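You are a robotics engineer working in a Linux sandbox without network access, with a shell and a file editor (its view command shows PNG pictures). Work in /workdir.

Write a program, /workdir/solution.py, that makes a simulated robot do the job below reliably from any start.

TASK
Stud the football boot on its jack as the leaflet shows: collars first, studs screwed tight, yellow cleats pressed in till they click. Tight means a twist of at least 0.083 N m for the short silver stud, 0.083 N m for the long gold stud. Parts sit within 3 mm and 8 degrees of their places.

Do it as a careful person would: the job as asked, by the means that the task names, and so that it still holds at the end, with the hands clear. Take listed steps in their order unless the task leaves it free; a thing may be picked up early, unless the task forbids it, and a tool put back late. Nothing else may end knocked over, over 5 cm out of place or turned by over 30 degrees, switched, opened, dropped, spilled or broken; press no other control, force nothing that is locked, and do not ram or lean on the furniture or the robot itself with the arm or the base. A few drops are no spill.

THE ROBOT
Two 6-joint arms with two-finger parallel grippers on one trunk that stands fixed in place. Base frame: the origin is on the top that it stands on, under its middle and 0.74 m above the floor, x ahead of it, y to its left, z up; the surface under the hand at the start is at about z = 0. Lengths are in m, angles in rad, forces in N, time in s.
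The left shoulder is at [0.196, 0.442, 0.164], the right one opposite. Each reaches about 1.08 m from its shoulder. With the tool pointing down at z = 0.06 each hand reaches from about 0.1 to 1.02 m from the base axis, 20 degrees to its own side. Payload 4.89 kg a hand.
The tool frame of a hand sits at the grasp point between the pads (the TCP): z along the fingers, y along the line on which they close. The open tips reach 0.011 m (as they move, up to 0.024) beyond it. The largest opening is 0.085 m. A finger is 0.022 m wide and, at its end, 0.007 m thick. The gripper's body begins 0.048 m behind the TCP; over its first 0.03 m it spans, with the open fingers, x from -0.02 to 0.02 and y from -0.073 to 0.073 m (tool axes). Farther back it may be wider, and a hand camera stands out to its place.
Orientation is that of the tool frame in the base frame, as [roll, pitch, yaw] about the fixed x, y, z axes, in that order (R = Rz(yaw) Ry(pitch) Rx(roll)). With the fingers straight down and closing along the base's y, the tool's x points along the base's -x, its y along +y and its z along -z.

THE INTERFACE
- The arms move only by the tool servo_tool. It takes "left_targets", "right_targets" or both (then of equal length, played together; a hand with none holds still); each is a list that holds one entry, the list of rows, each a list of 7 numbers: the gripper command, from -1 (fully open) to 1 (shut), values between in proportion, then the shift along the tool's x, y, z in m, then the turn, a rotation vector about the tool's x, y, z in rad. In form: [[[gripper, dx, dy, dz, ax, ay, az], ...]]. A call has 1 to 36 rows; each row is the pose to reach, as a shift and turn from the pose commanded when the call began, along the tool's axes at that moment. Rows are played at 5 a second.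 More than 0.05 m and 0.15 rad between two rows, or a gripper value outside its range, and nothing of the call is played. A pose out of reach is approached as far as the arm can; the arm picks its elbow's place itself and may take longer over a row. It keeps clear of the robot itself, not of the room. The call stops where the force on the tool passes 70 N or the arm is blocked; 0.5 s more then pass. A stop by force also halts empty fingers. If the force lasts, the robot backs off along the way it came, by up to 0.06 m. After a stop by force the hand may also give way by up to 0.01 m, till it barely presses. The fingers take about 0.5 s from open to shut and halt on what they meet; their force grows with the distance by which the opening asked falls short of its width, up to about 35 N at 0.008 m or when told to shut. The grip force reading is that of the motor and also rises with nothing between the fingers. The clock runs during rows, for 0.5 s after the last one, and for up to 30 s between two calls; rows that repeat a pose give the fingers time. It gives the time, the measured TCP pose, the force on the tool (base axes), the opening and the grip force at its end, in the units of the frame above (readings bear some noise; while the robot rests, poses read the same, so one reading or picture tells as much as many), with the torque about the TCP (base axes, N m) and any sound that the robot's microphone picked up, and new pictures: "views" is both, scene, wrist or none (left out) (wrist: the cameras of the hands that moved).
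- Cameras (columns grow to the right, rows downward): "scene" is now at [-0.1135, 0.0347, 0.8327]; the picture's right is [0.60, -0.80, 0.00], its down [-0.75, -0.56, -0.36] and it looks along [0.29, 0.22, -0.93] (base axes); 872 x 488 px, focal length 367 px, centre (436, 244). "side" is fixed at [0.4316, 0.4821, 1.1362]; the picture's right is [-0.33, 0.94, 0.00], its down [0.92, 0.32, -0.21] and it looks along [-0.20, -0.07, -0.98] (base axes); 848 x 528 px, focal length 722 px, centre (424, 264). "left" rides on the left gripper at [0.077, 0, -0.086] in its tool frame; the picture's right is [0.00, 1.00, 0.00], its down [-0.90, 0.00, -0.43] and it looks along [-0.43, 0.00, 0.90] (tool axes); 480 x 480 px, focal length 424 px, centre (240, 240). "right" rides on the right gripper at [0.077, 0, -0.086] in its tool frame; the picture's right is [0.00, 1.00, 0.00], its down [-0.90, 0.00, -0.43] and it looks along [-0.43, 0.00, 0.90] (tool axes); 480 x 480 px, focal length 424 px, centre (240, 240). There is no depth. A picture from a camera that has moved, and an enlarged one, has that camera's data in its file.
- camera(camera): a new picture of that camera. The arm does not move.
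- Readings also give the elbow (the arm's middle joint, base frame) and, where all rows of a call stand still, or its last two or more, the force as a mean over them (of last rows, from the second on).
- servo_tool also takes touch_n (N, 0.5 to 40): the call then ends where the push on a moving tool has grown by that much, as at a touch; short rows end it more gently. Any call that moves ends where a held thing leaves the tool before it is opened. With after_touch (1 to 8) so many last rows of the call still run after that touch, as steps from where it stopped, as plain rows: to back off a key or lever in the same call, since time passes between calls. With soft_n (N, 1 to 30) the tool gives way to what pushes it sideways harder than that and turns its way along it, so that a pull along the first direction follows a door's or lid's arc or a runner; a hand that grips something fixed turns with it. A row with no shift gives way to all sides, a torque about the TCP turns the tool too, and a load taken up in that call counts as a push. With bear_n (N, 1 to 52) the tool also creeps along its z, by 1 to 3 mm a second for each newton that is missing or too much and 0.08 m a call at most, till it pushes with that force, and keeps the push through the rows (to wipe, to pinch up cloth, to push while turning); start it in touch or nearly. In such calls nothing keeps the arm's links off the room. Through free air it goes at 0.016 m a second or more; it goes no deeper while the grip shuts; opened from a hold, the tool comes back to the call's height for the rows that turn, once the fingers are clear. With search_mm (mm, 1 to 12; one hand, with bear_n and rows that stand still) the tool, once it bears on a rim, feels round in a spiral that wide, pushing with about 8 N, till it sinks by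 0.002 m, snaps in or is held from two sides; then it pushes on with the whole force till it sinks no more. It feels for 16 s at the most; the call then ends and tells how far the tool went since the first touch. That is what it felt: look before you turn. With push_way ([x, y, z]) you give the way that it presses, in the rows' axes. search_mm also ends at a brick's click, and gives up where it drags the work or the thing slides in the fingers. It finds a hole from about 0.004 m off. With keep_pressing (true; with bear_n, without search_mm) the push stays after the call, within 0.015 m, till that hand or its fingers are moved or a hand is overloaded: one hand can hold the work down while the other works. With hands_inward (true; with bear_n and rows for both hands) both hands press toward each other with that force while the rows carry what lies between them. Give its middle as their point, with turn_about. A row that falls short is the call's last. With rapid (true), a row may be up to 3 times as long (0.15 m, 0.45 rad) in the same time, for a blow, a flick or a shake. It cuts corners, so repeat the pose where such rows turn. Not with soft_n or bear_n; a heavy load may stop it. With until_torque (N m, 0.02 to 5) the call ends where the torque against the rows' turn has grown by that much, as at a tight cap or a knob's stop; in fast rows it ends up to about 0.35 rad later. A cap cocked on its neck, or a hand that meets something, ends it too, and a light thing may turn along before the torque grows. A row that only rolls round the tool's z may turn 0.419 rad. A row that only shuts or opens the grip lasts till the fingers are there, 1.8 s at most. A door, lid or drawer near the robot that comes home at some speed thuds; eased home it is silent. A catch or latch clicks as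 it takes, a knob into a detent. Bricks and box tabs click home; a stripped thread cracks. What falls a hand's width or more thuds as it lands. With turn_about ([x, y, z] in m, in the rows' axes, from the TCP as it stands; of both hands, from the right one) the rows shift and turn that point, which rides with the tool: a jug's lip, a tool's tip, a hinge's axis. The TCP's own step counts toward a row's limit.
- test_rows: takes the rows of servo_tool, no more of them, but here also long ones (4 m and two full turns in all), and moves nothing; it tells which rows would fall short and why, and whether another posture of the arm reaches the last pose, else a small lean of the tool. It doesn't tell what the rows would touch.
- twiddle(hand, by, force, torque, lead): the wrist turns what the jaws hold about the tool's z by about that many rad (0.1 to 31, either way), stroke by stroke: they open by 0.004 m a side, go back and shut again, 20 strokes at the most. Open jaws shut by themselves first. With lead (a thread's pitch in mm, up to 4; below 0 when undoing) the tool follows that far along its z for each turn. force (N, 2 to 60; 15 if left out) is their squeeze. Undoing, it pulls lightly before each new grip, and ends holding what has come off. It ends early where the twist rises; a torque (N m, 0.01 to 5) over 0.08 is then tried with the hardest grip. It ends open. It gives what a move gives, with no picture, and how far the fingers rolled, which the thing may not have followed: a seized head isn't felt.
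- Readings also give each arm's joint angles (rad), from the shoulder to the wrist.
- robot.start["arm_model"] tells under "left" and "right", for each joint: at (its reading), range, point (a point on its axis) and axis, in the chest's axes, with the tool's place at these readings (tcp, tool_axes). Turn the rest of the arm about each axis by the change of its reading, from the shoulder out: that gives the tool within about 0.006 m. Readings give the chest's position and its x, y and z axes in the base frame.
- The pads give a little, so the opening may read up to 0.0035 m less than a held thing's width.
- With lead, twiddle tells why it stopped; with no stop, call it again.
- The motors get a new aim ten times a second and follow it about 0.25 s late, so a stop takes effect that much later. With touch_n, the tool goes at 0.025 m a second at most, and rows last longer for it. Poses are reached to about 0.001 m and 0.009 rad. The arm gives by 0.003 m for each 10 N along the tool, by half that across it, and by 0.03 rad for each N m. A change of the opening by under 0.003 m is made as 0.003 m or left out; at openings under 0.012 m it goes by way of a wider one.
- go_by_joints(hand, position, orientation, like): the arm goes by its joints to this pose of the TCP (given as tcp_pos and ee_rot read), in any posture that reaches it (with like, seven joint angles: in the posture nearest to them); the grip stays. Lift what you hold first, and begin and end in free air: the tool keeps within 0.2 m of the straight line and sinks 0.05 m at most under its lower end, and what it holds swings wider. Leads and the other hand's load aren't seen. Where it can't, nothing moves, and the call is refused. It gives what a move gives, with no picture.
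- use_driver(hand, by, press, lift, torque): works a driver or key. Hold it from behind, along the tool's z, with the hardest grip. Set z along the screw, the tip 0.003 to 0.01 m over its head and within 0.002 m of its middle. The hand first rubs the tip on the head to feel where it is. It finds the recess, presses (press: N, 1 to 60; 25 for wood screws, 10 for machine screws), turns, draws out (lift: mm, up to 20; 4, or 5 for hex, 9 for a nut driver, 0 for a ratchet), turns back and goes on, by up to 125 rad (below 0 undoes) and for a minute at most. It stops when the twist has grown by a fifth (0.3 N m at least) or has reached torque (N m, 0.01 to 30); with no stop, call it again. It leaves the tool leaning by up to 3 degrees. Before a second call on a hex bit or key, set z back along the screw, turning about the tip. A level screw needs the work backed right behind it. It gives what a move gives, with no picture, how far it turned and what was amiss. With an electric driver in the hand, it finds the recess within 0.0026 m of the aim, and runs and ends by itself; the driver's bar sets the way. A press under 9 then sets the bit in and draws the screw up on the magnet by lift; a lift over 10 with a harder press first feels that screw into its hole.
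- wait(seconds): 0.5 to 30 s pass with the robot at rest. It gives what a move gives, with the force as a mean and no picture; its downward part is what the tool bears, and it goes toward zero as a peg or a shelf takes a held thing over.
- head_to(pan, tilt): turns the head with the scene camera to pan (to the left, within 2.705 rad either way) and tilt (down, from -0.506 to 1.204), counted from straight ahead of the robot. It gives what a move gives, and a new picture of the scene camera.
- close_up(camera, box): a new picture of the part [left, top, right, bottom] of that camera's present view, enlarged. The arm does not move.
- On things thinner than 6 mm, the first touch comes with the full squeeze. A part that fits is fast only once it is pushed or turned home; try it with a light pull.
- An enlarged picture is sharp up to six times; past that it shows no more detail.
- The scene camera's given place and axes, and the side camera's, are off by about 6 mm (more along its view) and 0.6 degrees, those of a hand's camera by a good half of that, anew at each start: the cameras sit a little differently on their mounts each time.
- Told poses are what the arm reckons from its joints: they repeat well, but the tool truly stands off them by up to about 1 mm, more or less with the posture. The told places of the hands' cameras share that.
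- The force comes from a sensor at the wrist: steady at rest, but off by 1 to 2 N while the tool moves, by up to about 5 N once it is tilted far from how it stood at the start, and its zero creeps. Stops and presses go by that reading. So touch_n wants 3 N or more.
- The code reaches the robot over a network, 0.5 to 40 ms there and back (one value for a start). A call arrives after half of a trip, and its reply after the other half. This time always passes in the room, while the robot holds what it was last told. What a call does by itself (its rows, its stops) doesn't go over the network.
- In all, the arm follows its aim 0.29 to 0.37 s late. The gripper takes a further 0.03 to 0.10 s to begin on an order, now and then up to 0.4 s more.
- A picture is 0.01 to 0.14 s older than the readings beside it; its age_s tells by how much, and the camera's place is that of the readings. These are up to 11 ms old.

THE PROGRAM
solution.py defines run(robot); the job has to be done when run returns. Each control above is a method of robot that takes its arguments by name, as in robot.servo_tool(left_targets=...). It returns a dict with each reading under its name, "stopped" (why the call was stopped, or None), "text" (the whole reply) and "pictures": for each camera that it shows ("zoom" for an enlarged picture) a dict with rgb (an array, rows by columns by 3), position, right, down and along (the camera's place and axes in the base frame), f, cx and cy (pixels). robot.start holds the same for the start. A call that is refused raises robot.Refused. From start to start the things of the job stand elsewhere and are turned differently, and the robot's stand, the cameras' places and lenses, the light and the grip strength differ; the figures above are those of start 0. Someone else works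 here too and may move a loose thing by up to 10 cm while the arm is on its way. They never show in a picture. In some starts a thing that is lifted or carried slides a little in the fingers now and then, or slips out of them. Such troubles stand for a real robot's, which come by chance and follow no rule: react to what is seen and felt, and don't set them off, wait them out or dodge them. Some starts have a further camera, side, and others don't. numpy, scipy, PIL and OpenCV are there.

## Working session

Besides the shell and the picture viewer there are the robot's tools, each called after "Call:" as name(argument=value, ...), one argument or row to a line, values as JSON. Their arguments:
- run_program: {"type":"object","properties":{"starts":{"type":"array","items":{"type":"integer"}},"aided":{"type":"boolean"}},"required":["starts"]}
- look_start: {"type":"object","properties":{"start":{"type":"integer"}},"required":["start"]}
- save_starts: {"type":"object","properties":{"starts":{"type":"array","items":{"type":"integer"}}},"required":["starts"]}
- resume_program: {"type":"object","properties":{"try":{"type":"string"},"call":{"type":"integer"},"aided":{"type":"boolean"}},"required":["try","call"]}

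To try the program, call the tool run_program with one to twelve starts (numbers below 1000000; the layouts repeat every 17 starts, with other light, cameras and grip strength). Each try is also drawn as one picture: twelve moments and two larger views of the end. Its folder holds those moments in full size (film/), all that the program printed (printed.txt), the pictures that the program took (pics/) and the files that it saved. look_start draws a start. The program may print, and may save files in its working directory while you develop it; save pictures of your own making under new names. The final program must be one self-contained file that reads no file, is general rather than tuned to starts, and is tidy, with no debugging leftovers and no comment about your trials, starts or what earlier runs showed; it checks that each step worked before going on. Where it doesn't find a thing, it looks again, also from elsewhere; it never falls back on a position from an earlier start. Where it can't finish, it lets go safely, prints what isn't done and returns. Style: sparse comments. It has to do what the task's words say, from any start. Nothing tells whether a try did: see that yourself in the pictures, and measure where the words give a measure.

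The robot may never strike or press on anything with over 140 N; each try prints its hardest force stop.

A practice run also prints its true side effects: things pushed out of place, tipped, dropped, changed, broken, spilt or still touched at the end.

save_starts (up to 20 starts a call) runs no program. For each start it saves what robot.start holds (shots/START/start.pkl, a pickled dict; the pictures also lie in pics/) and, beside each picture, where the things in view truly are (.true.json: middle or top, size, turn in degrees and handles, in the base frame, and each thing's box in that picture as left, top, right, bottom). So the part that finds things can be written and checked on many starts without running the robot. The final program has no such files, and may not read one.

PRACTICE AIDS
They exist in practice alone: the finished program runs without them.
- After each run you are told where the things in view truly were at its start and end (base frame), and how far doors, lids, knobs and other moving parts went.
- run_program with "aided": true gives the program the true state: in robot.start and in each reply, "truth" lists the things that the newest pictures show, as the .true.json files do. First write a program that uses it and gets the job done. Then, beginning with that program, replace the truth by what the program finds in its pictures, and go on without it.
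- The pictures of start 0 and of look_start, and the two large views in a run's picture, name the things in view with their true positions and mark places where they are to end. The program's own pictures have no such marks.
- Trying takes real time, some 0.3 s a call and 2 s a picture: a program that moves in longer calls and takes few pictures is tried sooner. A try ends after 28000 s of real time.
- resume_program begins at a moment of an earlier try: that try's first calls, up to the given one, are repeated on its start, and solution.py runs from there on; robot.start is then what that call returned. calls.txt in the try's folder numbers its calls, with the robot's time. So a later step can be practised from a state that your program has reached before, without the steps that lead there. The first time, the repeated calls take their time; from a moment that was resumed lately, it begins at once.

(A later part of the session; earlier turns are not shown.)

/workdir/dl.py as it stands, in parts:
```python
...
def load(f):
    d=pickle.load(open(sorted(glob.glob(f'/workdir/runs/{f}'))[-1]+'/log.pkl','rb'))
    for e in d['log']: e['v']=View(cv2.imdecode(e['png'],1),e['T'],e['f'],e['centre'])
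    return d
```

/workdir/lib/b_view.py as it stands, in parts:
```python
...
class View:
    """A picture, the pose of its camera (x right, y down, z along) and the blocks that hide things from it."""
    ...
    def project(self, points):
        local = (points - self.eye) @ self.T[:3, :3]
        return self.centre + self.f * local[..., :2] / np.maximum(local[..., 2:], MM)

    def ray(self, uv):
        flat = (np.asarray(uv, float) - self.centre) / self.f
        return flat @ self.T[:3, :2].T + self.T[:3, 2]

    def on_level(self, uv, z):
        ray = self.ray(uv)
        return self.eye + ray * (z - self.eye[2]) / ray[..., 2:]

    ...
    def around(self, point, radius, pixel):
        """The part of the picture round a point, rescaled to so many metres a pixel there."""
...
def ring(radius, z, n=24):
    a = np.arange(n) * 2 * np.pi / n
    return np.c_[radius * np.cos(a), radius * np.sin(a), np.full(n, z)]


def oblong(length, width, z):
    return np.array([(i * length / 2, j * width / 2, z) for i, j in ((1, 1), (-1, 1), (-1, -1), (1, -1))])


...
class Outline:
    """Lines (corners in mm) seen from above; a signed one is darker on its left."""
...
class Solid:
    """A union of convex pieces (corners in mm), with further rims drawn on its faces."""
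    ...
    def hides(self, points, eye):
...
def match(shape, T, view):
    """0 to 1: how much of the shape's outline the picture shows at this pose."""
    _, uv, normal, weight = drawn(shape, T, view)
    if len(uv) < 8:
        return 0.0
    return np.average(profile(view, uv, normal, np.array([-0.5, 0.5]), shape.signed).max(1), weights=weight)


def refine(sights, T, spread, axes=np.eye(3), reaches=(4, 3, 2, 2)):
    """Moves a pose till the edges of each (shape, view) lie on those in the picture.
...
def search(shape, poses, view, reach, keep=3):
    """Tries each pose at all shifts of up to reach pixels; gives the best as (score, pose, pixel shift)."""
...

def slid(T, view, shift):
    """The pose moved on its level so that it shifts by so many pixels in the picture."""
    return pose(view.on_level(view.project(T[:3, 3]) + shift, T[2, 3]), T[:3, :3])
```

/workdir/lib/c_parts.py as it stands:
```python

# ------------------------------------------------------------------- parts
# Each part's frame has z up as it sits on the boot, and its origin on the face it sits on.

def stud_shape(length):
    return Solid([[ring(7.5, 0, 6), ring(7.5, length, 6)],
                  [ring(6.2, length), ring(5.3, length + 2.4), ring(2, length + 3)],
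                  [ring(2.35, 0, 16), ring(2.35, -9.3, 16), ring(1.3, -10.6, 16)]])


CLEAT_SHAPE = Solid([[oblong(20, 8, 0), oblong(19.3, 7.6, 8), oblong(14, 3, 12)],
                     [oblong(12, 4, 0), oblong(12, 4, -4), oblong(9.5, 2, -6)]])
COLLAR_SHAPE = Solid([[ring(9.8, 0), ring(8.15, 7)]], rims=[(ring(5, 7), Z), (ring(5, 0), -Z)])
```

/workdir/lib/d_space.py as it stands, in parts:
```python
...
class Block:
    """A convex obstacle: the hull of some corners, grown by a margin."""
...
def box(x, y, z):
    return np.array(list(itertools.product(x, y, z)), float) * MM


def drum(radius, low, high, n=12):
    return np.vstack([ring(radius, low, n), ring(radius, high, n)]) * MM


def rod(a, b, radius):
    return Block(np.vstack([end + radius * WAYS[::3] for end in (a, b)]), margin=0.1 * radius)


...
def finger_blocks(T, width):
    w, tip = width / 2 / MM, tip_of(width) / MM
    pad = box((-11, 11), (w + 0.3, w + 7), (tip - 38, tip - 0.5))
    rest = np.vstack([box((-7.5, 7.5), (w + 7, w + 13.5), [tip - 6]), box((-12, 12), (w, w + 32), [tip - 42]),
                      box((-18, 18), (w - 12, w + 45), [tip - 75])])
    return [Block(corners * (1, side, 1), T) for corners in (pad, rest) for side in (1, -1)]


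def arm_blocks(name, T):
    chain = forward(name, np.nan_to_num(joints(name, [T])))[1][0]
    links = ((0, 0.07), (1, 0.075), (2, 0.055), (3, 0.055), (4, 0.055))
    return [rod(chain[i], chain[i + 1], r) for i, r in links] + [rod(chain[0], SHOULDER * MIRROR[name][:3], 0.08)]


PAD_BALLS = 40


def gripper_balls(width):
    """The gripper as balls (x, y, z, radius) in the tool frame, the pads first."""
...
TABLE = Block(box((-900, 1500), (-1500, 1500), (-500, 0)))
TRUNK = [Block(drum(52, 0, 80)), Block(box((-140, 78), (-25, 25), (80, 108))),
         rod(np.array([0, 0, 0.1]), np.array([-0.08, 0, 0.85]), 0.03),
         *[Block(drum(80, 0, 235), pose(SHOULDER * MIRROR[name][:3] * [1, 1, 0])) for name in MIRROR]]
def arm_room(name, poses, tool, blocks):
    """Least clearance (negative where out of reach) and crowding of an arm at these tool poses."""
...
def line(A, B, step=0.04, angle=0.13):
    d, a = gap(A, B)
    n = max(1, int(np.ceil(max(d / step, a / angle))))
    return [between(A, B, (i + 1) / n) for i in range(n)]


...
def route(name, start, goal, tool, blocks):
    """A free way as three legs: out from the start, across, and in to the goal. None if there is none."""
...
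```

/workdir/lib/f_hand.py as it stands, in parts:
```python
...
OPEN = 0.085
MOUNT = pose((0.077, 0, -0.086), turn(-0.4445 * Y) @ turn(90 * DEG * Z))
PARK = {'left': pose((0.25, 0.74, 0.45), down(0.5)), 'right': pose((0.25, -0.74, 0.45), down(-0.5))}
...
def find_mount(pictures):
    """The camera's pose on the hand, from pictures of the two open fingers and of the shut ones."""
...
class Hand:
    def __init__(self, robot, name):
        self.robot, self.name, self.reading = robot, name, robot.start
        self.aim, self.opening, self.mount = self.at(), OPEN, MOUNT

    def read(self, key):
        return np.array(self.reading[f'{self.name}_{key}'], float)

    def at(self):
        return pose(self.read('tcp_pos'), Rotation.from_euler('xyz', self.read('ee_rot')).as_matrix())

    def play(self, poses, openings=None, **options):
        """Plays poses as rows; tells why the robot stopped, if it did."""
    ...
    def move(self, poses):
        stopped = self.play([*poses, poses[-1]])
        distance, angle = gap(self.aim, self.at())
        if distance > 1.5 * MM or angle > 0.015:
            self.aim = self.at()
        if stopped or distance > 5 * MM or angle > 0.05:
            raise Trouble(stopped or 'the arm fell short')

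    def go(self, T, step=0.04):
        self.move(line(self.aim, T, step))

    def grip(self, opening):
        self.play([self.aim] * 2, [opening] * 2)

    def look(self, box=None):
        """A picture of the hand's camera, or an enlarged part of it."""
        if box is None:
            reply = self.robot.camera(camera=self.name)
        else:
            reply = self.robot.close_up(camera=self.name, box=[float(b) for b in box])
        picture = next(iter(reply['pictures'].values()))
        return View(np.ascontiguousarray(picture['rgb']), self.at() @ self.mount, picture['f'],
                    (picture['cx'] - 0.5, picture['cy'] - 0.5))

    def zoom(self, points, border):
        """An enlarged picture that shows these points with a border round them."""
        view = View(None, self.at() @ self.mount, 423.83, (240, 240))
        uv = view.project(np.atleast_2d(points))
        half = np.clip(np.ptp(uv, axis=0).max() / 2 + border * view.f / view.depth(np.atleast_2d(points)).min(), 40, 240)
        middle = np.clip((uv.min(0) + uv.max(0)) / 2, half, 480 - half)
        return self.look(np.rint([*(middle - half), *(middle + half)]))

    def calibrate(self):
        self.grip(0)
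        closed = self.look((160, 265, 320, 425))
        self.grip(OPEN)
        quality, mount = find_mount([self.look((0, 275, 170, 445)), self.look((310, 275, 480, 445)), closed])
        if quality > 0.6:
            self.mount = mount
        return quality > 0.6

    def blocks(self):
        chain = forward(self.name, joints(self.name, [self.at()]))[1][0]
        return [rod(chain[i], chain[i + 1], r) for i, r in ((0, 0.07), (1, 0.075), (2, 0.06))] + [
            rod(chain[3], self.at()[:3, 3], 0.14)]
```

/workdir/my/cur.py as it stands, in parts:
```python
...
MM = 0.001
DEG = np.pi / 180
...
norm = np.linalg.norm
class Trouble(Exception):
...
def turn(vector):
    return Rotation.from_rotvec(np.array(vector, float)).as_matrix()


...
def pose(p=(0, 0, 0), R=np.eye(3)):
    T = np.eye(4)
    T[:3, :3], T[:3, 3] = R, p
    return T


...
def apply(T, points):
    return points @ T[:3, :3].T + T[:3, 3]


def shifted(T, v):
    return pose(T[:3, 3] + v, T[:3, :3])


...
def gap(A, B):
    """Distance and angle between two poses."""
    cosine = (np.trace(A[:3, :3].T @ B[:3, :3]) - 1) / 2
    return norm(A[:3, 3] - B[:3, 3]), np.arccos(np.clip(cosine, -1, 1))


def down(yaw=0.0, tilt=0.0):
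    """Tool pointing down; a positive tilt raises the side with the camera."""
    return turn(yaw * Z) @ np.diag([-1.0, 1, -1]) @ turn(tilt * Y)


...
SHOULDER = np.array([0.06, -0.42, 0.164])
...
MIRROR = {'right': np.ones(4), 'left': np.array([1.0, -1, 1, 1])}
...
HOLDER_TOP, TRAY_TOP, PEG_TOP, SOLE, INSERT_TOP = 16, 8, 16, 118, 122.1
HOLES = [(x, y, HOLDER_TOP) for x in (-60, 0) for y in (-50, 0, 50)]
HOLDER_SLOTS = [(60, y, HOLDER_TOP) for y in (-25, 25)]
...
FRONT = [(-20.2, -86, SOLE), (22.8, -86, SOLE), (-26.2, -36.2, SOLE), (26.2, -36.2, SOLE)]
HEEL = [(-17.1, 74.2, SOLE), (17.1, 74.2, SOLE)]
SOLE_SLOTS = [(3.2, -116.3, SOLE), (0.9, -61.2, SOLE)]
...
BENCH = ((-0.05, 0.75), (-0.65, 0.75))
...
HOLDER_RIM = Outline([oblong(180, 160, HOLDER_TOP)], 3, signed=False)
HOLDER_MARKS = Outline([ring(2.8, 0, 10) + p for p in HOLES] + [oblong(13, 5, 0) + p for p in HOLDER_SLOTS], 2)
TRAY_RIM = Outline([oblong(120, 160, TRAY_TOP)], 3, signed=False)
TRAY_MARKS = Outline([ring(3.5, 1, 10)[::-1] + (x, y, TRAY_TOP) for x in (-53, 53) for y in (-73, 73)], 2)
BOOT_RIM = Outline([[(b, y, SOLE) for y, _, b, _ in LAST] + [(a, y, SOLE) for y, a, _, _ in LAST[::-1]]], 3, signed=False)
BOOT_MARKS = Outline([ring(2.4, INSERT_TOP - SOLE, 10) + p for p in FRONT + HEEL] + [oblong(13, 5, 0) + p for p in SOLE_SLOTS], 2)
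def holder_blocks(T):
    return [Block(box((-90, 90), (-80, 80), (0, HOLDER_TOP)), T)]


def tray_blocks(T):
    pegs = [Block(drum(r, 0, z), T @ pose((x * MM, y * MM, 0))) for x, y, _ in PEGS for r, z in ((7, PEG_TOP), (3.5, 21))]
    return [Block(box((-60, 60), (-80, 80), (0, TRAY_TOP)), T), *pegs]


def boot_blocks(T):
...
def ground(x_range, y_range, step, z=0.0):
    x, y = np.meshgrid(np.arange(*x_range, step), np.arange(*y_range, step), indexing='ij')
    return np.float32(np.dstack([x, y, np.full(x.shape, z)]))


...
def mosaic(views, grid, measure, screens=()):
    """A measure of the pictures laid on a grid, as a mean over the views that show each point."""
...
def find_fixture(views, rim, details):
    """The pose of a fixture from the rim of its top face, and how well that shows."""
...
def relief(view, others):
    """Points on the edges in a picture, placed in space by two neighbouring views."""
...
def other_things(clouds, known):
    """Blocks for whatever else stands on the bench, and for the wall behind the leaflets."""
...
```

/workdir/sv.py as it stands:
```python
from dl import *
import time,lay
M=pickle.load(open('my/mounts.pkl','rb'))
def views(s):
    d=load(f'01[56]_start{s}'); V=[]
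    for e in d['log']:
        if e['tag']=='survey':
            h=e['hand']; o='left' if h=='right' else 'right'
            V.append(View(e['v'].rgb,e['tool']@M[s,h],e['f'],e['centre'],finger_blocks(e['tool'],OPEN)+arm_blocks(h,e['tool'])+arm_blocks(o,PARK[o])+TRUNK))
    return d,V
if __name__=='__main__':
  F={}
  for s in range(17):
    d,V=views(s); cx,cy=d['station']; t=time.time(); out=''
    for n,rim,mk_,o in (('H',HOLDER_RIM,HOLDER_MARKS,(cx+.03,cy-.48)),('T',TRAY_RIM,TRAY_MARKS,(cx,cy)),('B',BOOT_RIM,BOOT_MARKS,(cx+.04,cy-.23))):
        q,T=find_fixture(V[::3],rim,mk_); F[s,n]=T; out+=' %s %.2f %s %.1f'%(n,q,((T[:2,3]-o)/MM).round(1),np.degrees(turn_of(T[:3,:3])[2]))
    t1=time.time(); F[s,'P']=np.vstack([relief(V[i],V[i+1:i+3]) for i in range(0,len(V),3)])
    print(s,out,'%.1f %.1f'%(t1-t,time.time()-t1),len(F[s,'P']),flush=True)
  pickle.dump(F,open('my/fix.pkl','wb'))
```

```bash
cd /workdir && python3 - <<'EOF'
import re
def sub(f,a,b):
    s=open(f).read(); assert a in s,(f,a); open(f,'w').write(s.replace(a,b))
open('lib/c_parts.py','w').write('''

# ------------------------------------------------------------------- parts
# Each part's frame has z up as it sits on the boot, and its origin on the face it sits on.

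class Kind:
    """rests: its attitudes on a flat top; jaws: the lines on which it is held true;
    core: the stretch of its axis for the pads to cover; drop: how high over a hole it may be let go."""

    def __init__(self, name, count, shape, rests, jaws, core, drop):
        self.name, self.count, self.shape, self.core, self.drop = name, count, shape, np.array(core) * MM, drop * MM
        self.rests = [turn(yaw * DEG * Z) @ turn(tilt * DEG) for tilt, step in rests for yaw in range(0, 360, step)]
        self.jaws = ring(1, 0, jaws)
        self.middle = (shape.corners.min(0) + shape.corners.max(0)) / 2

    def laid(self, R, point):
        """Its pose in this attitude on a top, with its middle over the point."""
        return pose(point - R @ self.middle * [1, 1, 0] - (self.shape.corners @ R[2]).min() * Z, R)


def stud(name, count, length, core):
    shape = Solid([[ring(7.5, 0, 6), ring(7.5, length, 6)],
                   [ring(6.2, length), ring(5.4, length + 2.3), ring(1.9, length + 3.4)],
                   [ring(2.3, 0, 16), ring(2.3, -9.1, 16), ring(1.5, -10.6, 16)]])
    return Kind(name, count, shape, [(90 * X, 8)], 12, core, 7.5)


SILVER = stud('short silver stud', 4, 8, (3.5, 8))
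GOLD = stud('long gold stud', 2, 13, (6.5, 12))
CLEAT = Kind('yellow cleat', 2, Solid([[oblong(20, 8.5, 0), oblong(19.4, 7.4, 8), oblong(14, 3, 12)],
                                       [oblong(12, 3.8, 0), oblong(12, 3.8, -3.9), oblong(9.6, 2.1, -5.7)]]),
             [(90 * X, 8), (90 * Y, 10)], 2, (5, 8), 5.5)
COLLAR = Kind('red collar', 6, Solid([[ring(9.8, 0), ring(8.15, 7)]], rims=[(ring(5, 7), Z), (ring(5, 0), -Z)]),
              [(0 * X, 360), (180 * X, 360), (30 * X, 20), (103 * X, 12)], 24, (2.5, 7), 1.5)
KINDS = (COLLAR, SILVER, GOLD, CLEAT)


class Part:
    def __init__(self, kind, T):
        self.kind, self.T, self.seat = kind, T, None

    def middle(self):
        return apply(self.T, self.kind.middle)

    def upright(self):
        return self.T[2, 2] > (0.7 if self.kind is COLLAR else 0.97)

    def block(self):
        return Block(self.kind.shape.corners, self.T)
''')
sub('lib/b_view.py','''def slid(T, view, shift):
    """The pose moved on its level so that it shifts by so many pixels in the picture."""
    return pose(view.on_level(view.project(T[:3, 3]) + shift, T[2, 3]), T[:3, :3])
''','''def slid(T, view, shift):
    """The pose moved on its level so that it shifts by so many pixels in the picture."""
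    return pose(view.on_level(view.project(T[:3, 3]) + shift, T[2, 3]), T[:3, :3])


def locate(shape, poses, views, reach, spread):
    """The best fit within reach of any of these poses, as (match, pose); the last view is the nearest."""
    def sights(point, pixel, radius):
        return [(shape, view.around(point, radius, pixel * MM)) for view in views]

    coarse, fits = sights(poses[0][:3, 3], 0.3, 0.024 + reach), []
    near = coarse[-1][1]
    for _, T, shift in search(shape, poses, near, int(reach / (0.3 * MM))):
        T = refine(coarse[-1:], slid(T, near, shift), np.multiply(spread, [1, 1, 0, 1, 1, 1]), reaches=(3, 2))
        T = refine(coarse, T, spread, reaches=(6, 4, 3, 2))
        fits.append((np.mean([match(shape, T, view) for _, view in coarse]), T))
    if not fits:
        return 0.0, poses[0]
    T = max(fits, key=lambda fit: fit[0])[1]
    T = refine(sights(T[:3, 3], 0.15, 0.024), T, np.multiply(spread, 0.5), reaches=(3, 2, 2))
    return match(shape, T, near), T
''')
s=open('lib/f_hand.py').read()
s=s[:s.index('    def look(self, box=None)')]+'''    def look(self, box=None):
        """A picture of the hand's camera, or an enlarged part of it."""
        if box is None:
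            reply = self.robot.camera(camera=self.name)
        else:
            reply = self.robot.close_up(camera=self.name, box=[float(b) for b in box])
        picture, T = next(iter(reply['pictures'].values())), self.at()
        return View(np.ascontiguousarray(picture['rgb']), T @ self.mount, picture['f'],
                    (picture['cx'] - 0.5, picture['cy'] - 0.5), finger_blocks(T, self.width()))

    def zoom(self, points, border):
        """An enlarged picture that shows these points with a border round them."""
        view, points = View(None, self.at() @ self.mount, 423.83, (240, 240)), np.atleast_2d(points)
        uv = view.project(points)
        half = np.clip(np.ptp(uv, axis=0).max() / 2 + border * view.f / view.depth(points).min(), 40, 240)
        middle = np.clip((uv.min(0) + uv.max(0)) / 2, half, 480 - half)
        return self.look(np.rint([*(middle - half), *(middle + half)]))

    def calibrate(self):
        self.grip(0)
        closed = self.look((160, 265, 320, 425))
        self.grip(OPEN)
        quality, mount = find_mount([self.look((0, 275, 170, 445)), self.look((310, 275, 480, 445)), closed])
        if quality > 0.6:
            self.mount = mount

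    def balls(self):
        """The gripper and what it holds, as balls in the tool frame."""
        balls = gripper_balls(self.width())
        if self.part is None:
            return balls
        corners = apply(self.hold, self.part.kind.shape.corners[::5])
        return np.vstack([balls, np.c_[corners, np.full(len(corners), 2 * MM)]])
'''
s=s.replace('''        self.aim, self.opening, self.mount = self.at(), OPEN, MOUNT
''','''        self.aim, self.opening, self.mount = self.at(), OPEN, MOUNT
        self.part, self.hold = None, None
''').replace('''    def at(self):''','''    def width(self):
        return float(self.read('gripper_width').clip(0, OPEN))

    def at(self):''').replace('''    def grip(self, opening):
''','''    def feel(self, T, force=4):
        """Goes slowly toward a pose; tells whether something stopped it."""
        return bool(self.play([*line(self.aim, T, 4 * MM), T], touch_n=force))

    def grip(self, opening):
''')
open('lib/f_hand.py','w').write(s)
sub('lib/d_space.py','''    links = ((0, 0.07), (1, 0.075), (2, 0.055), (3, 0.055), (4, 0.055))
    return [rod(chain[i], chain[i + 1], r) for i, r in links] + [rod(chain[0], SHOULDER * MIRROR[name][:3], 0.08)]
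''','''    links = ((0, 0.07), (1, 0.075), (2, 0.055), (3, 0.055), (4, 0.055))
    return [rod(chain[i], chain[i + 1], r) for i, r in links] + [rod(chain[0], SHOULDER * MIRROR[name][:3], 0.08)]


def idle_blocks(name, T):
    return arm_blocks(name, T) + [Block(box((-60, 110), (-80, 80), (-240, 25)), T)]
''')
EOF
cat > lib/h_bench.py <<'EOF'


# ------------------------------------------------------------------- bench

HOLE = Outline([ring(2.8, 0)], 0.4)
SLOT = Outline([oblong(13, 5, 0)], 0.4)
INSERT = Solid([[ring(4.6, 0.5), ring(3.8, INSERT_TOP - SOLE)]], [(ring(2.65, INSERT_TOP - SOLE), Z)], 0.4)


class Seat:
    """A place for a part, and the mark that shows where it is."""

    def __init__(self, fixture, point, kinds, mark, below=None):
        self.T, self.kinds, self.mark, self.below = fixture @ pose(np.array(point) * MM), kinds, mark, below
        self.yaws = np.arange(0, 360, 180 if CLEAT in kinds else 15) * DEG

    def poses(self):
        return [self.T @ pose(R=turn(yaw * Z)) for yaw in self.yaws]


class Bench:
    """What is known of the things on the bench."""

    def __init__(self, holder, tray, boot):
        self.holder, self.tray, self.boot = holder, tray, boot
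        self.parts, self.others, self.blanks = [], [], []
        plate, pegs, last = holder_blocks(holder), tray_blocks(tray), boot_blocks(boot)
        self.fixtures, self.upper = [*plate, *pegs, *last], last[:4]
        self.tops = [*plate, pegs[0], *pegs[1::2], last[-2], *self.upper]
        self.inserts = [Block(drum(4.6, 0, 4.1) + np.array(p) * MM, boot) for p in FRONT + HEEL]
        self.stands = ([Seat(holder, p, (SILVER, GOLD), HOLE) for p in HOLES]
                       + [Seat(holder, p, (CLEAT,), SLOT) for p in HOLDER_SLOTS])
        collars = [Seat(boot, p, (COLLAR,), INSERT) for p in FRONT + HEEL]
        studs = [Seat(boot, p + 7 * Z, (SILVER if p in FRONT else GOLD,), INSERT, below)
                 for p, below in zip(FRONT + HEEL, collars)]
        self.seats = collars + studs + [Seat(boot, p, (CLEAT,), SLOT) for p in SOLE_SLOTS]

    def blocks(self, without=None):
        return [*TRUNK, *self.fixtures, *self.inserts, *self.others,
                *[part.block() for part in self.parts if part is not without]]

    def below(self, points):
        """The points let down on the top under each."""
        levels = np.zeros(points.shape[:-1])
        for top in self.tops:
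            z, near = top.high[2], ((points > top.low) & (points < top.high))[..., :2].all(-1)
            over = np.array(near & (points[..., 2] > z - 0.02))
            over[over] = top.distance(points[over] * [1, 1, 0] + (z - MM) * Z) < 0
            levels = np.where(over, np.maximum(levels, z), levels)
        return points * [1, 1, 0] + levels[..., None] * Z

    def on(self, seat):
        return next((part for part in self.parts if part.seat is seat), None)

    def vacant(self, seat, without=None):
        return all(part is without or part.seat is not None and part.seat is not seat
                   or norm(part.middle() - seat.T[:3, 3]) > 0.022 for part in self.parts)

    def missing(self):
        return [kind for kind in KINDS if sum(part.kind is kind for part in self.parts) < kind.count]

    def spots(self, views):
        """Places that may hold a part, as (likelihood, point, kinds)."""
        found = []
        sole = np.r_[np.min([b.low for b in self.upper], 0), np.max([b.high for b in self.upper], 0)]
        for grid, screens in ((ground(*BENCH, 1.25 * MM, 0.02), self.others + self.upper),
                              (ground(sole[[0, 3]], sole[[1, 4]], 1.25 * MM, SOLE * MM), [])):
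            grid = np.float32(self.below(grid) + 6 * MM * Z)
            signs = mosaic(views, grid, part_signs, screens)
            for sign, kinds, usual in zip(signs.transpose(2, 0, 1), ((SILVER, GOLD), (GOLD, CLEAT), (COLLAR,)),
                                          (0.08, 0.15, 0.3)):
                peaks = (sign == ndimage.maximum_filter(sign, 11)) & (sign > 0.2 * usual)
                points, likelihood = grid[peaks].astype(float), sign[peaks] / usual
                if kinds[0] is not COLLAR:
                    likelihood *= np.where(points[:, 2] > 0.01, 0.55, 1)
                    likelihood /= np.maximum(norm(points - self.holder[:3, 3], axis=1) / 0.35, 1) ** 2
                found += [(s, p, kinds) for s, p in zip(likelihood, points) if screens or p[2] > 0.1]
        return found

    def identify(self, view, spot):
        """The part that a picture shows at a spot, if any, and how well it shows."""
        fits = []
        for kind in KINDS:
            stands = [seat for seat in self.stands if kind in seat.kinds and norm(seat.T[:3, 3] - spot) < 0.02]
            tries = [([kind.laid(R, self.below(spot)) for R in kind.rests], 0.011)]
            for poses, reach in tries + [(seat.poses()[:4], 0.003) for seat in stands]:
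                lean = 0.2 if kind is COLLAR else 0.02
                quality, T = locate(kind.shape, poses, [view], reach, [2 * MM, 2 * MM, 0, lean, lean, 0.1])
                fits.append((quality, Part(kind, T)))
        return fits
EOF
cat > lib/x_s3.py <<'EOF'

STOPS = ((0.2, 0, 22), (0.2, 1, 22), (0.39, 1, 7), (0.39, 0, 7))
class Job:
    def __init__(self, robot):
        self.robot, self.hands, self.bench = robot, [Hand(robot, name) for name in ('right', 'left')], None

    def other(self, hand):
        return self.hands[hand is self.hands[0]]

    def blocks(self, hand, without=None):
        if self.bench is None:
            wall = min(0.63, 0.63) if hand.aim[0, 3] < 0.45 else 0.8
            known = [*TRUNK, Block(box((100, 900), (-900, 900), (0, 270))), Block(box((wall / MM, 900), (-900, 900), (0, 1500)))]
        else:
            known = self.bench.blocks(without or hand.part)
        return [TABLE, *known]

    def reach(self, hand, T):
        other = self.other(hand)
        legs = route(hand.name, hand.aim, T, hand.balls(), self.blocks(hand) + idle_blocks(other.name, other.aim))
        if legs is None:
            raise Trouble('no free way')
        hand.move([*legs[0], *legs[1], *legs[2]])

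    def park(self, hand):
        if gap(hand.aim, PARK[hand.name])[0] > 0.01:
            self.reach(hand, PARK[hand.name])

    def travel(self, hand, T):
        self.park(self.other(hand))
        self.reach(hand, T)

    def wide(self, hand):
        view, other = hand.look(), self.other(hand)
        view.screens += [*arm_blocks(hand.name, hand.aim), *idle_blocks(other.name, other.aim), *TRUNK]
        return view

    def survey(self):
        views = []
        for hand in self.hands: self.park(hand)
        for hand, ys in zip(self.hands, ((-0.36, -0.1), (0.42, 0.16))):
            for k, (x, i, tilt) in enumerate(STOPS):
                R = down(0, tilt * DEG)
                T = pose(np.array([x, ys[i], 0.58]) - R @ MOUNT[:3, 3], R)
                self.travel(hand, T)
                if hand.mount is MOUNT:
                    TAG[0] = 'finger'; hand.calibrate()
                TAG[0] = 'survey'
                views.append(self.wide(hand))
                for step in (np.sign(0.3 - x) * X, -np.sign(ys[i]) * Y):
                    hand.go(shifted(T, 0.06 * step))
                    views.append(self.wide(hand))
        fits = [find_fixture(views[::3], *shapes) for shapes in ((HOLDER_RIM, HOLDER_MARKS), (TRAY_RIM, TRAY_MARKS), (BOOT_RIM, BOOT_MARKS))]
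        bench = Bench(*[T for _, T in fits])
        bench.others = other_things([relief(views[i], views[i + 1:i + 3]) for i in range(0, len(views), 3)], [*TRUNK, *bench.fixtures])
        self.bench = bench
        return views

    def overlook(self, point, tried=()):
        """Brings a camera to where it has a clear view of a point; gives its hand."""
        options, rim = [], point + ring(0.012, 0.003, 6)
        screens = [b for b in self.bench.blocks() if b.high[2] > point[2] + 0.02]
        for hand in self.hands:
            poses = [hand.aim]
            for yaw, tilt, distance in itertools.product(range(-135, 181, 45), (25, 8, -10, 45, 60), (0.26, 0.4)):
                R = down(yaw * DEG, tilt * DEG)
                poses.append(pose(point - R @ (MOUNT[:3, 3] + distance * MOUNT[:3, 2]), R))
            least, _ = arm_room(hand.name, poses, hand.balls(), self.blocks(hand))
            for T in itertools.compress(poses, least > 0.02):
                camera = T @ MOUNT
                ray, (d, a) = point - camera[:3, 3], gap(T, hand.aim)
                u, v, depth = ray @ camera[:3, :3]
                if 0.15 < depth < 0.45 and abs(u) < 0.4 * depth and -0.4 < v / depth < 0.02:
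                    hidden = np.any([b.hides(rim, camera[:3, 3]) for b in screens], 0).mean()
                    slant = norm(ray[:2]) / abs(ray[2])
                    options.append((4 * hidden + slant ** 2 + depth + 0.1 * (d > 0) + 0.5 * d + 0.1 * a, hand, T))
        _, hand, T = min(options, key=lambda option: option[0])
        if T is not hand.aim:
            self.travel(hand, T)
        return hand

def run(robot):
    job = Job(robot); views = job.survey(); bench = job.bench
    spots = sorted(bench.spots([v for i, v in enumerate(views) if i % 3 != 1]), key=lambda s: -s[0]); chosen = []
    for s, p, k in spots:
        if all(norm(p - q[1]) > 0.013 for q in chosen): chosen.append((s, p, k))
    truth = []; todo = chosen[:30]; here = job.hands[1].aim[:3, 3]
    while todo:
        s, p, k = todo.pop(int(np.argmin([norm(q[1] - here) - q[1][1] for q in todo]))); here = p
        try:
            hand = job.overlook(p)
        except (Trouble, ValueError) as e:
            print(p, e); continue
        TAG[0] = ('spot', s, p); hand.zoom(p, 0.035); truth += LAST_REPLY[0].get('truth', [])
    print(len(chosen), hand.reading['time'])
    dump(truth=robot.start['truth'] + truth, fix=(bench.holder, bench.tray, bench.boot), spots=[(s, p) for s, p, k in chosen])
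EOF
cat > lib/x_dev.py <<'EOF'

import pickle, time, os, sys
np.set_printoptions(precision=4, suppress=True, linewidth=200)
LOG = []; TAG = ['']; LAST_REPLY = [None]; CALLS = [0]
class Spy:
    def __init__(self, robot): self._r = robot; self.start = robot.start; self.Refused = robot.Refused
    def __getattr__(self, k):
        f = getattr(self._r, k)
        def g(**a):
            CALLS[0] += 1; LAST_REPLY[0] = r = f(**a); return r
        return g
_init = Hand.__init__
def init(self, robot, name): _init(self, robot if isinstance(robot, Spy) else Spy(robot), name)
Hand.__init__ = init
_look = Hand.look
def look(self, box=None):
    v = _look(self, box)
    LOG.append(dict(tag=TAG[0], hand=self.name, png=cv2.imencode('.png', v.rgb)[1], T=v.T, f=v.f, centre=v.centre, tool=self.at(), mount=self.mount,
                    opening=self.width(), box=box, t=self.reading['time'], call=CALLS[0], truth=LAST_REPLY[0].get('truth'), view=v))
    return v
Hand.look = look
def dump(**k):
    pickle.dump(dict(log=[{**e, 'view': None, 'screens': [b.__dict__ for b in e['view'].screens] if e['box'] is not None else []} for e in LOG], **k), open('log.pkl', 'wb'))
EOF
python3 mk.py x_dev.py x_s3.py && python3 -c "
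from dl import *
F=pickle.load(open('my/fix.pkl','rb')); b=Bench(F[0,'H'],F[0,'T'],F[0,'B'])
print(b.below(b.holder[:3,3]+.02*Z), b.below(b.boot[:3,3]+.02*Z), b.below(b.boot[:3,3]+.12*Z), b.below(apply(b.tray,np.array([.03,0,.02]))))
from sv import views
import time
d,V=views(0); b.others=F[0,'O']; t=time.time(); S=b.spots([v for i, v in enumerate(V) if i % 3 != 1]); print(len(S),time.time()-t)
for s,p,k in sorted(S,key=lambda s:-s[0])[:34]: print('%.2f'%s,p,k[0].name)
"
```

```text
1119 lines
[ 0.3439 -0.0403  0.016 ] [0.3547 0.2096 0.011 ] [0.3547 0.2096 0.118 ] [0.2846 0.4392 0.016 ]
190 3.6377756595611572
2.51 [0.3038 0.1363 0.006 ] long gold stud
2.34 [0.2862 0.4038 0.014 ] red collar
2.24 [0.415  0.0988 0.006 ] long gold stud
1.55 [0.2875 0.4938 0.022 ] red collar
1.53 [0.3475 0.4925 0.022 ] red collar
1.51 [ 0.21   -0.5688  0.006 ] red collar
1.49 [ 0.21  -0.58   0.006] red collar
1.47 [0.3038 0.45   0.014 ] red collar
1.45 [ 0.22  -0.585  0.006] red collar
1.44 [0.3487 0.4412 0.022 ] red collar
1.44 [ 0.2288 -0.5813  0.006 ] red collar
1.38 [0.345  0.3938 0.022 ] red collar
1.31 [0.27  0.18  0.006] long gold stud
1.13 [ 0.2738 -0.65    0.006 ] red collar
1.10 [ 0.225 -0.28   0.006] short silver stud
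1.06 [ 0.245  -0.3787  0.006 ] short silver stud
0.93 [0.2688 0.1825 0.006 ] short silver stud
0.90 [0.2362 0.0875 0.006 ] short silver stud
0.85 [ 0.1787 -0.0688  0.006 ] short silver stud
0.84 [ 0.1875 -0.065   0.006 ] long gold stud
0.79 [0.4625 0.0725 0.006 ] short silver stud
0.78 [ 0.47   -0.0487  0.006 ] short silver stud
0.75 [ 0.1363 -0.0025  0.006 ] short silver stud
0.74 [0.3913 0.1737 0.017 ] short silver stud
0.73 [ 0.1925 -0.0662  0.006 ] short silver stud
0.71 [0.3837 0.3088 0.017 ] short silver stud
0.68 [0.3063 0.1338 0.006 ] short silver stud
0.67 [0.2988 0.1388 0.006 ] short silver stud
0.67 [0.32   0.3075 0.017 ] short silver stud
0.66 [0.4137 0.1037 0.006 ] short silver stud
0.66 [0.3925 0.3    0.017 ] short silver stud
0.66 [0.3187 0.1787 0.017 ] short silver stud
0.60 [0.415  0.0925 0.006 ] short silver stud
0.55 [ 0.215 -0.47   0.006] short silver stud
```

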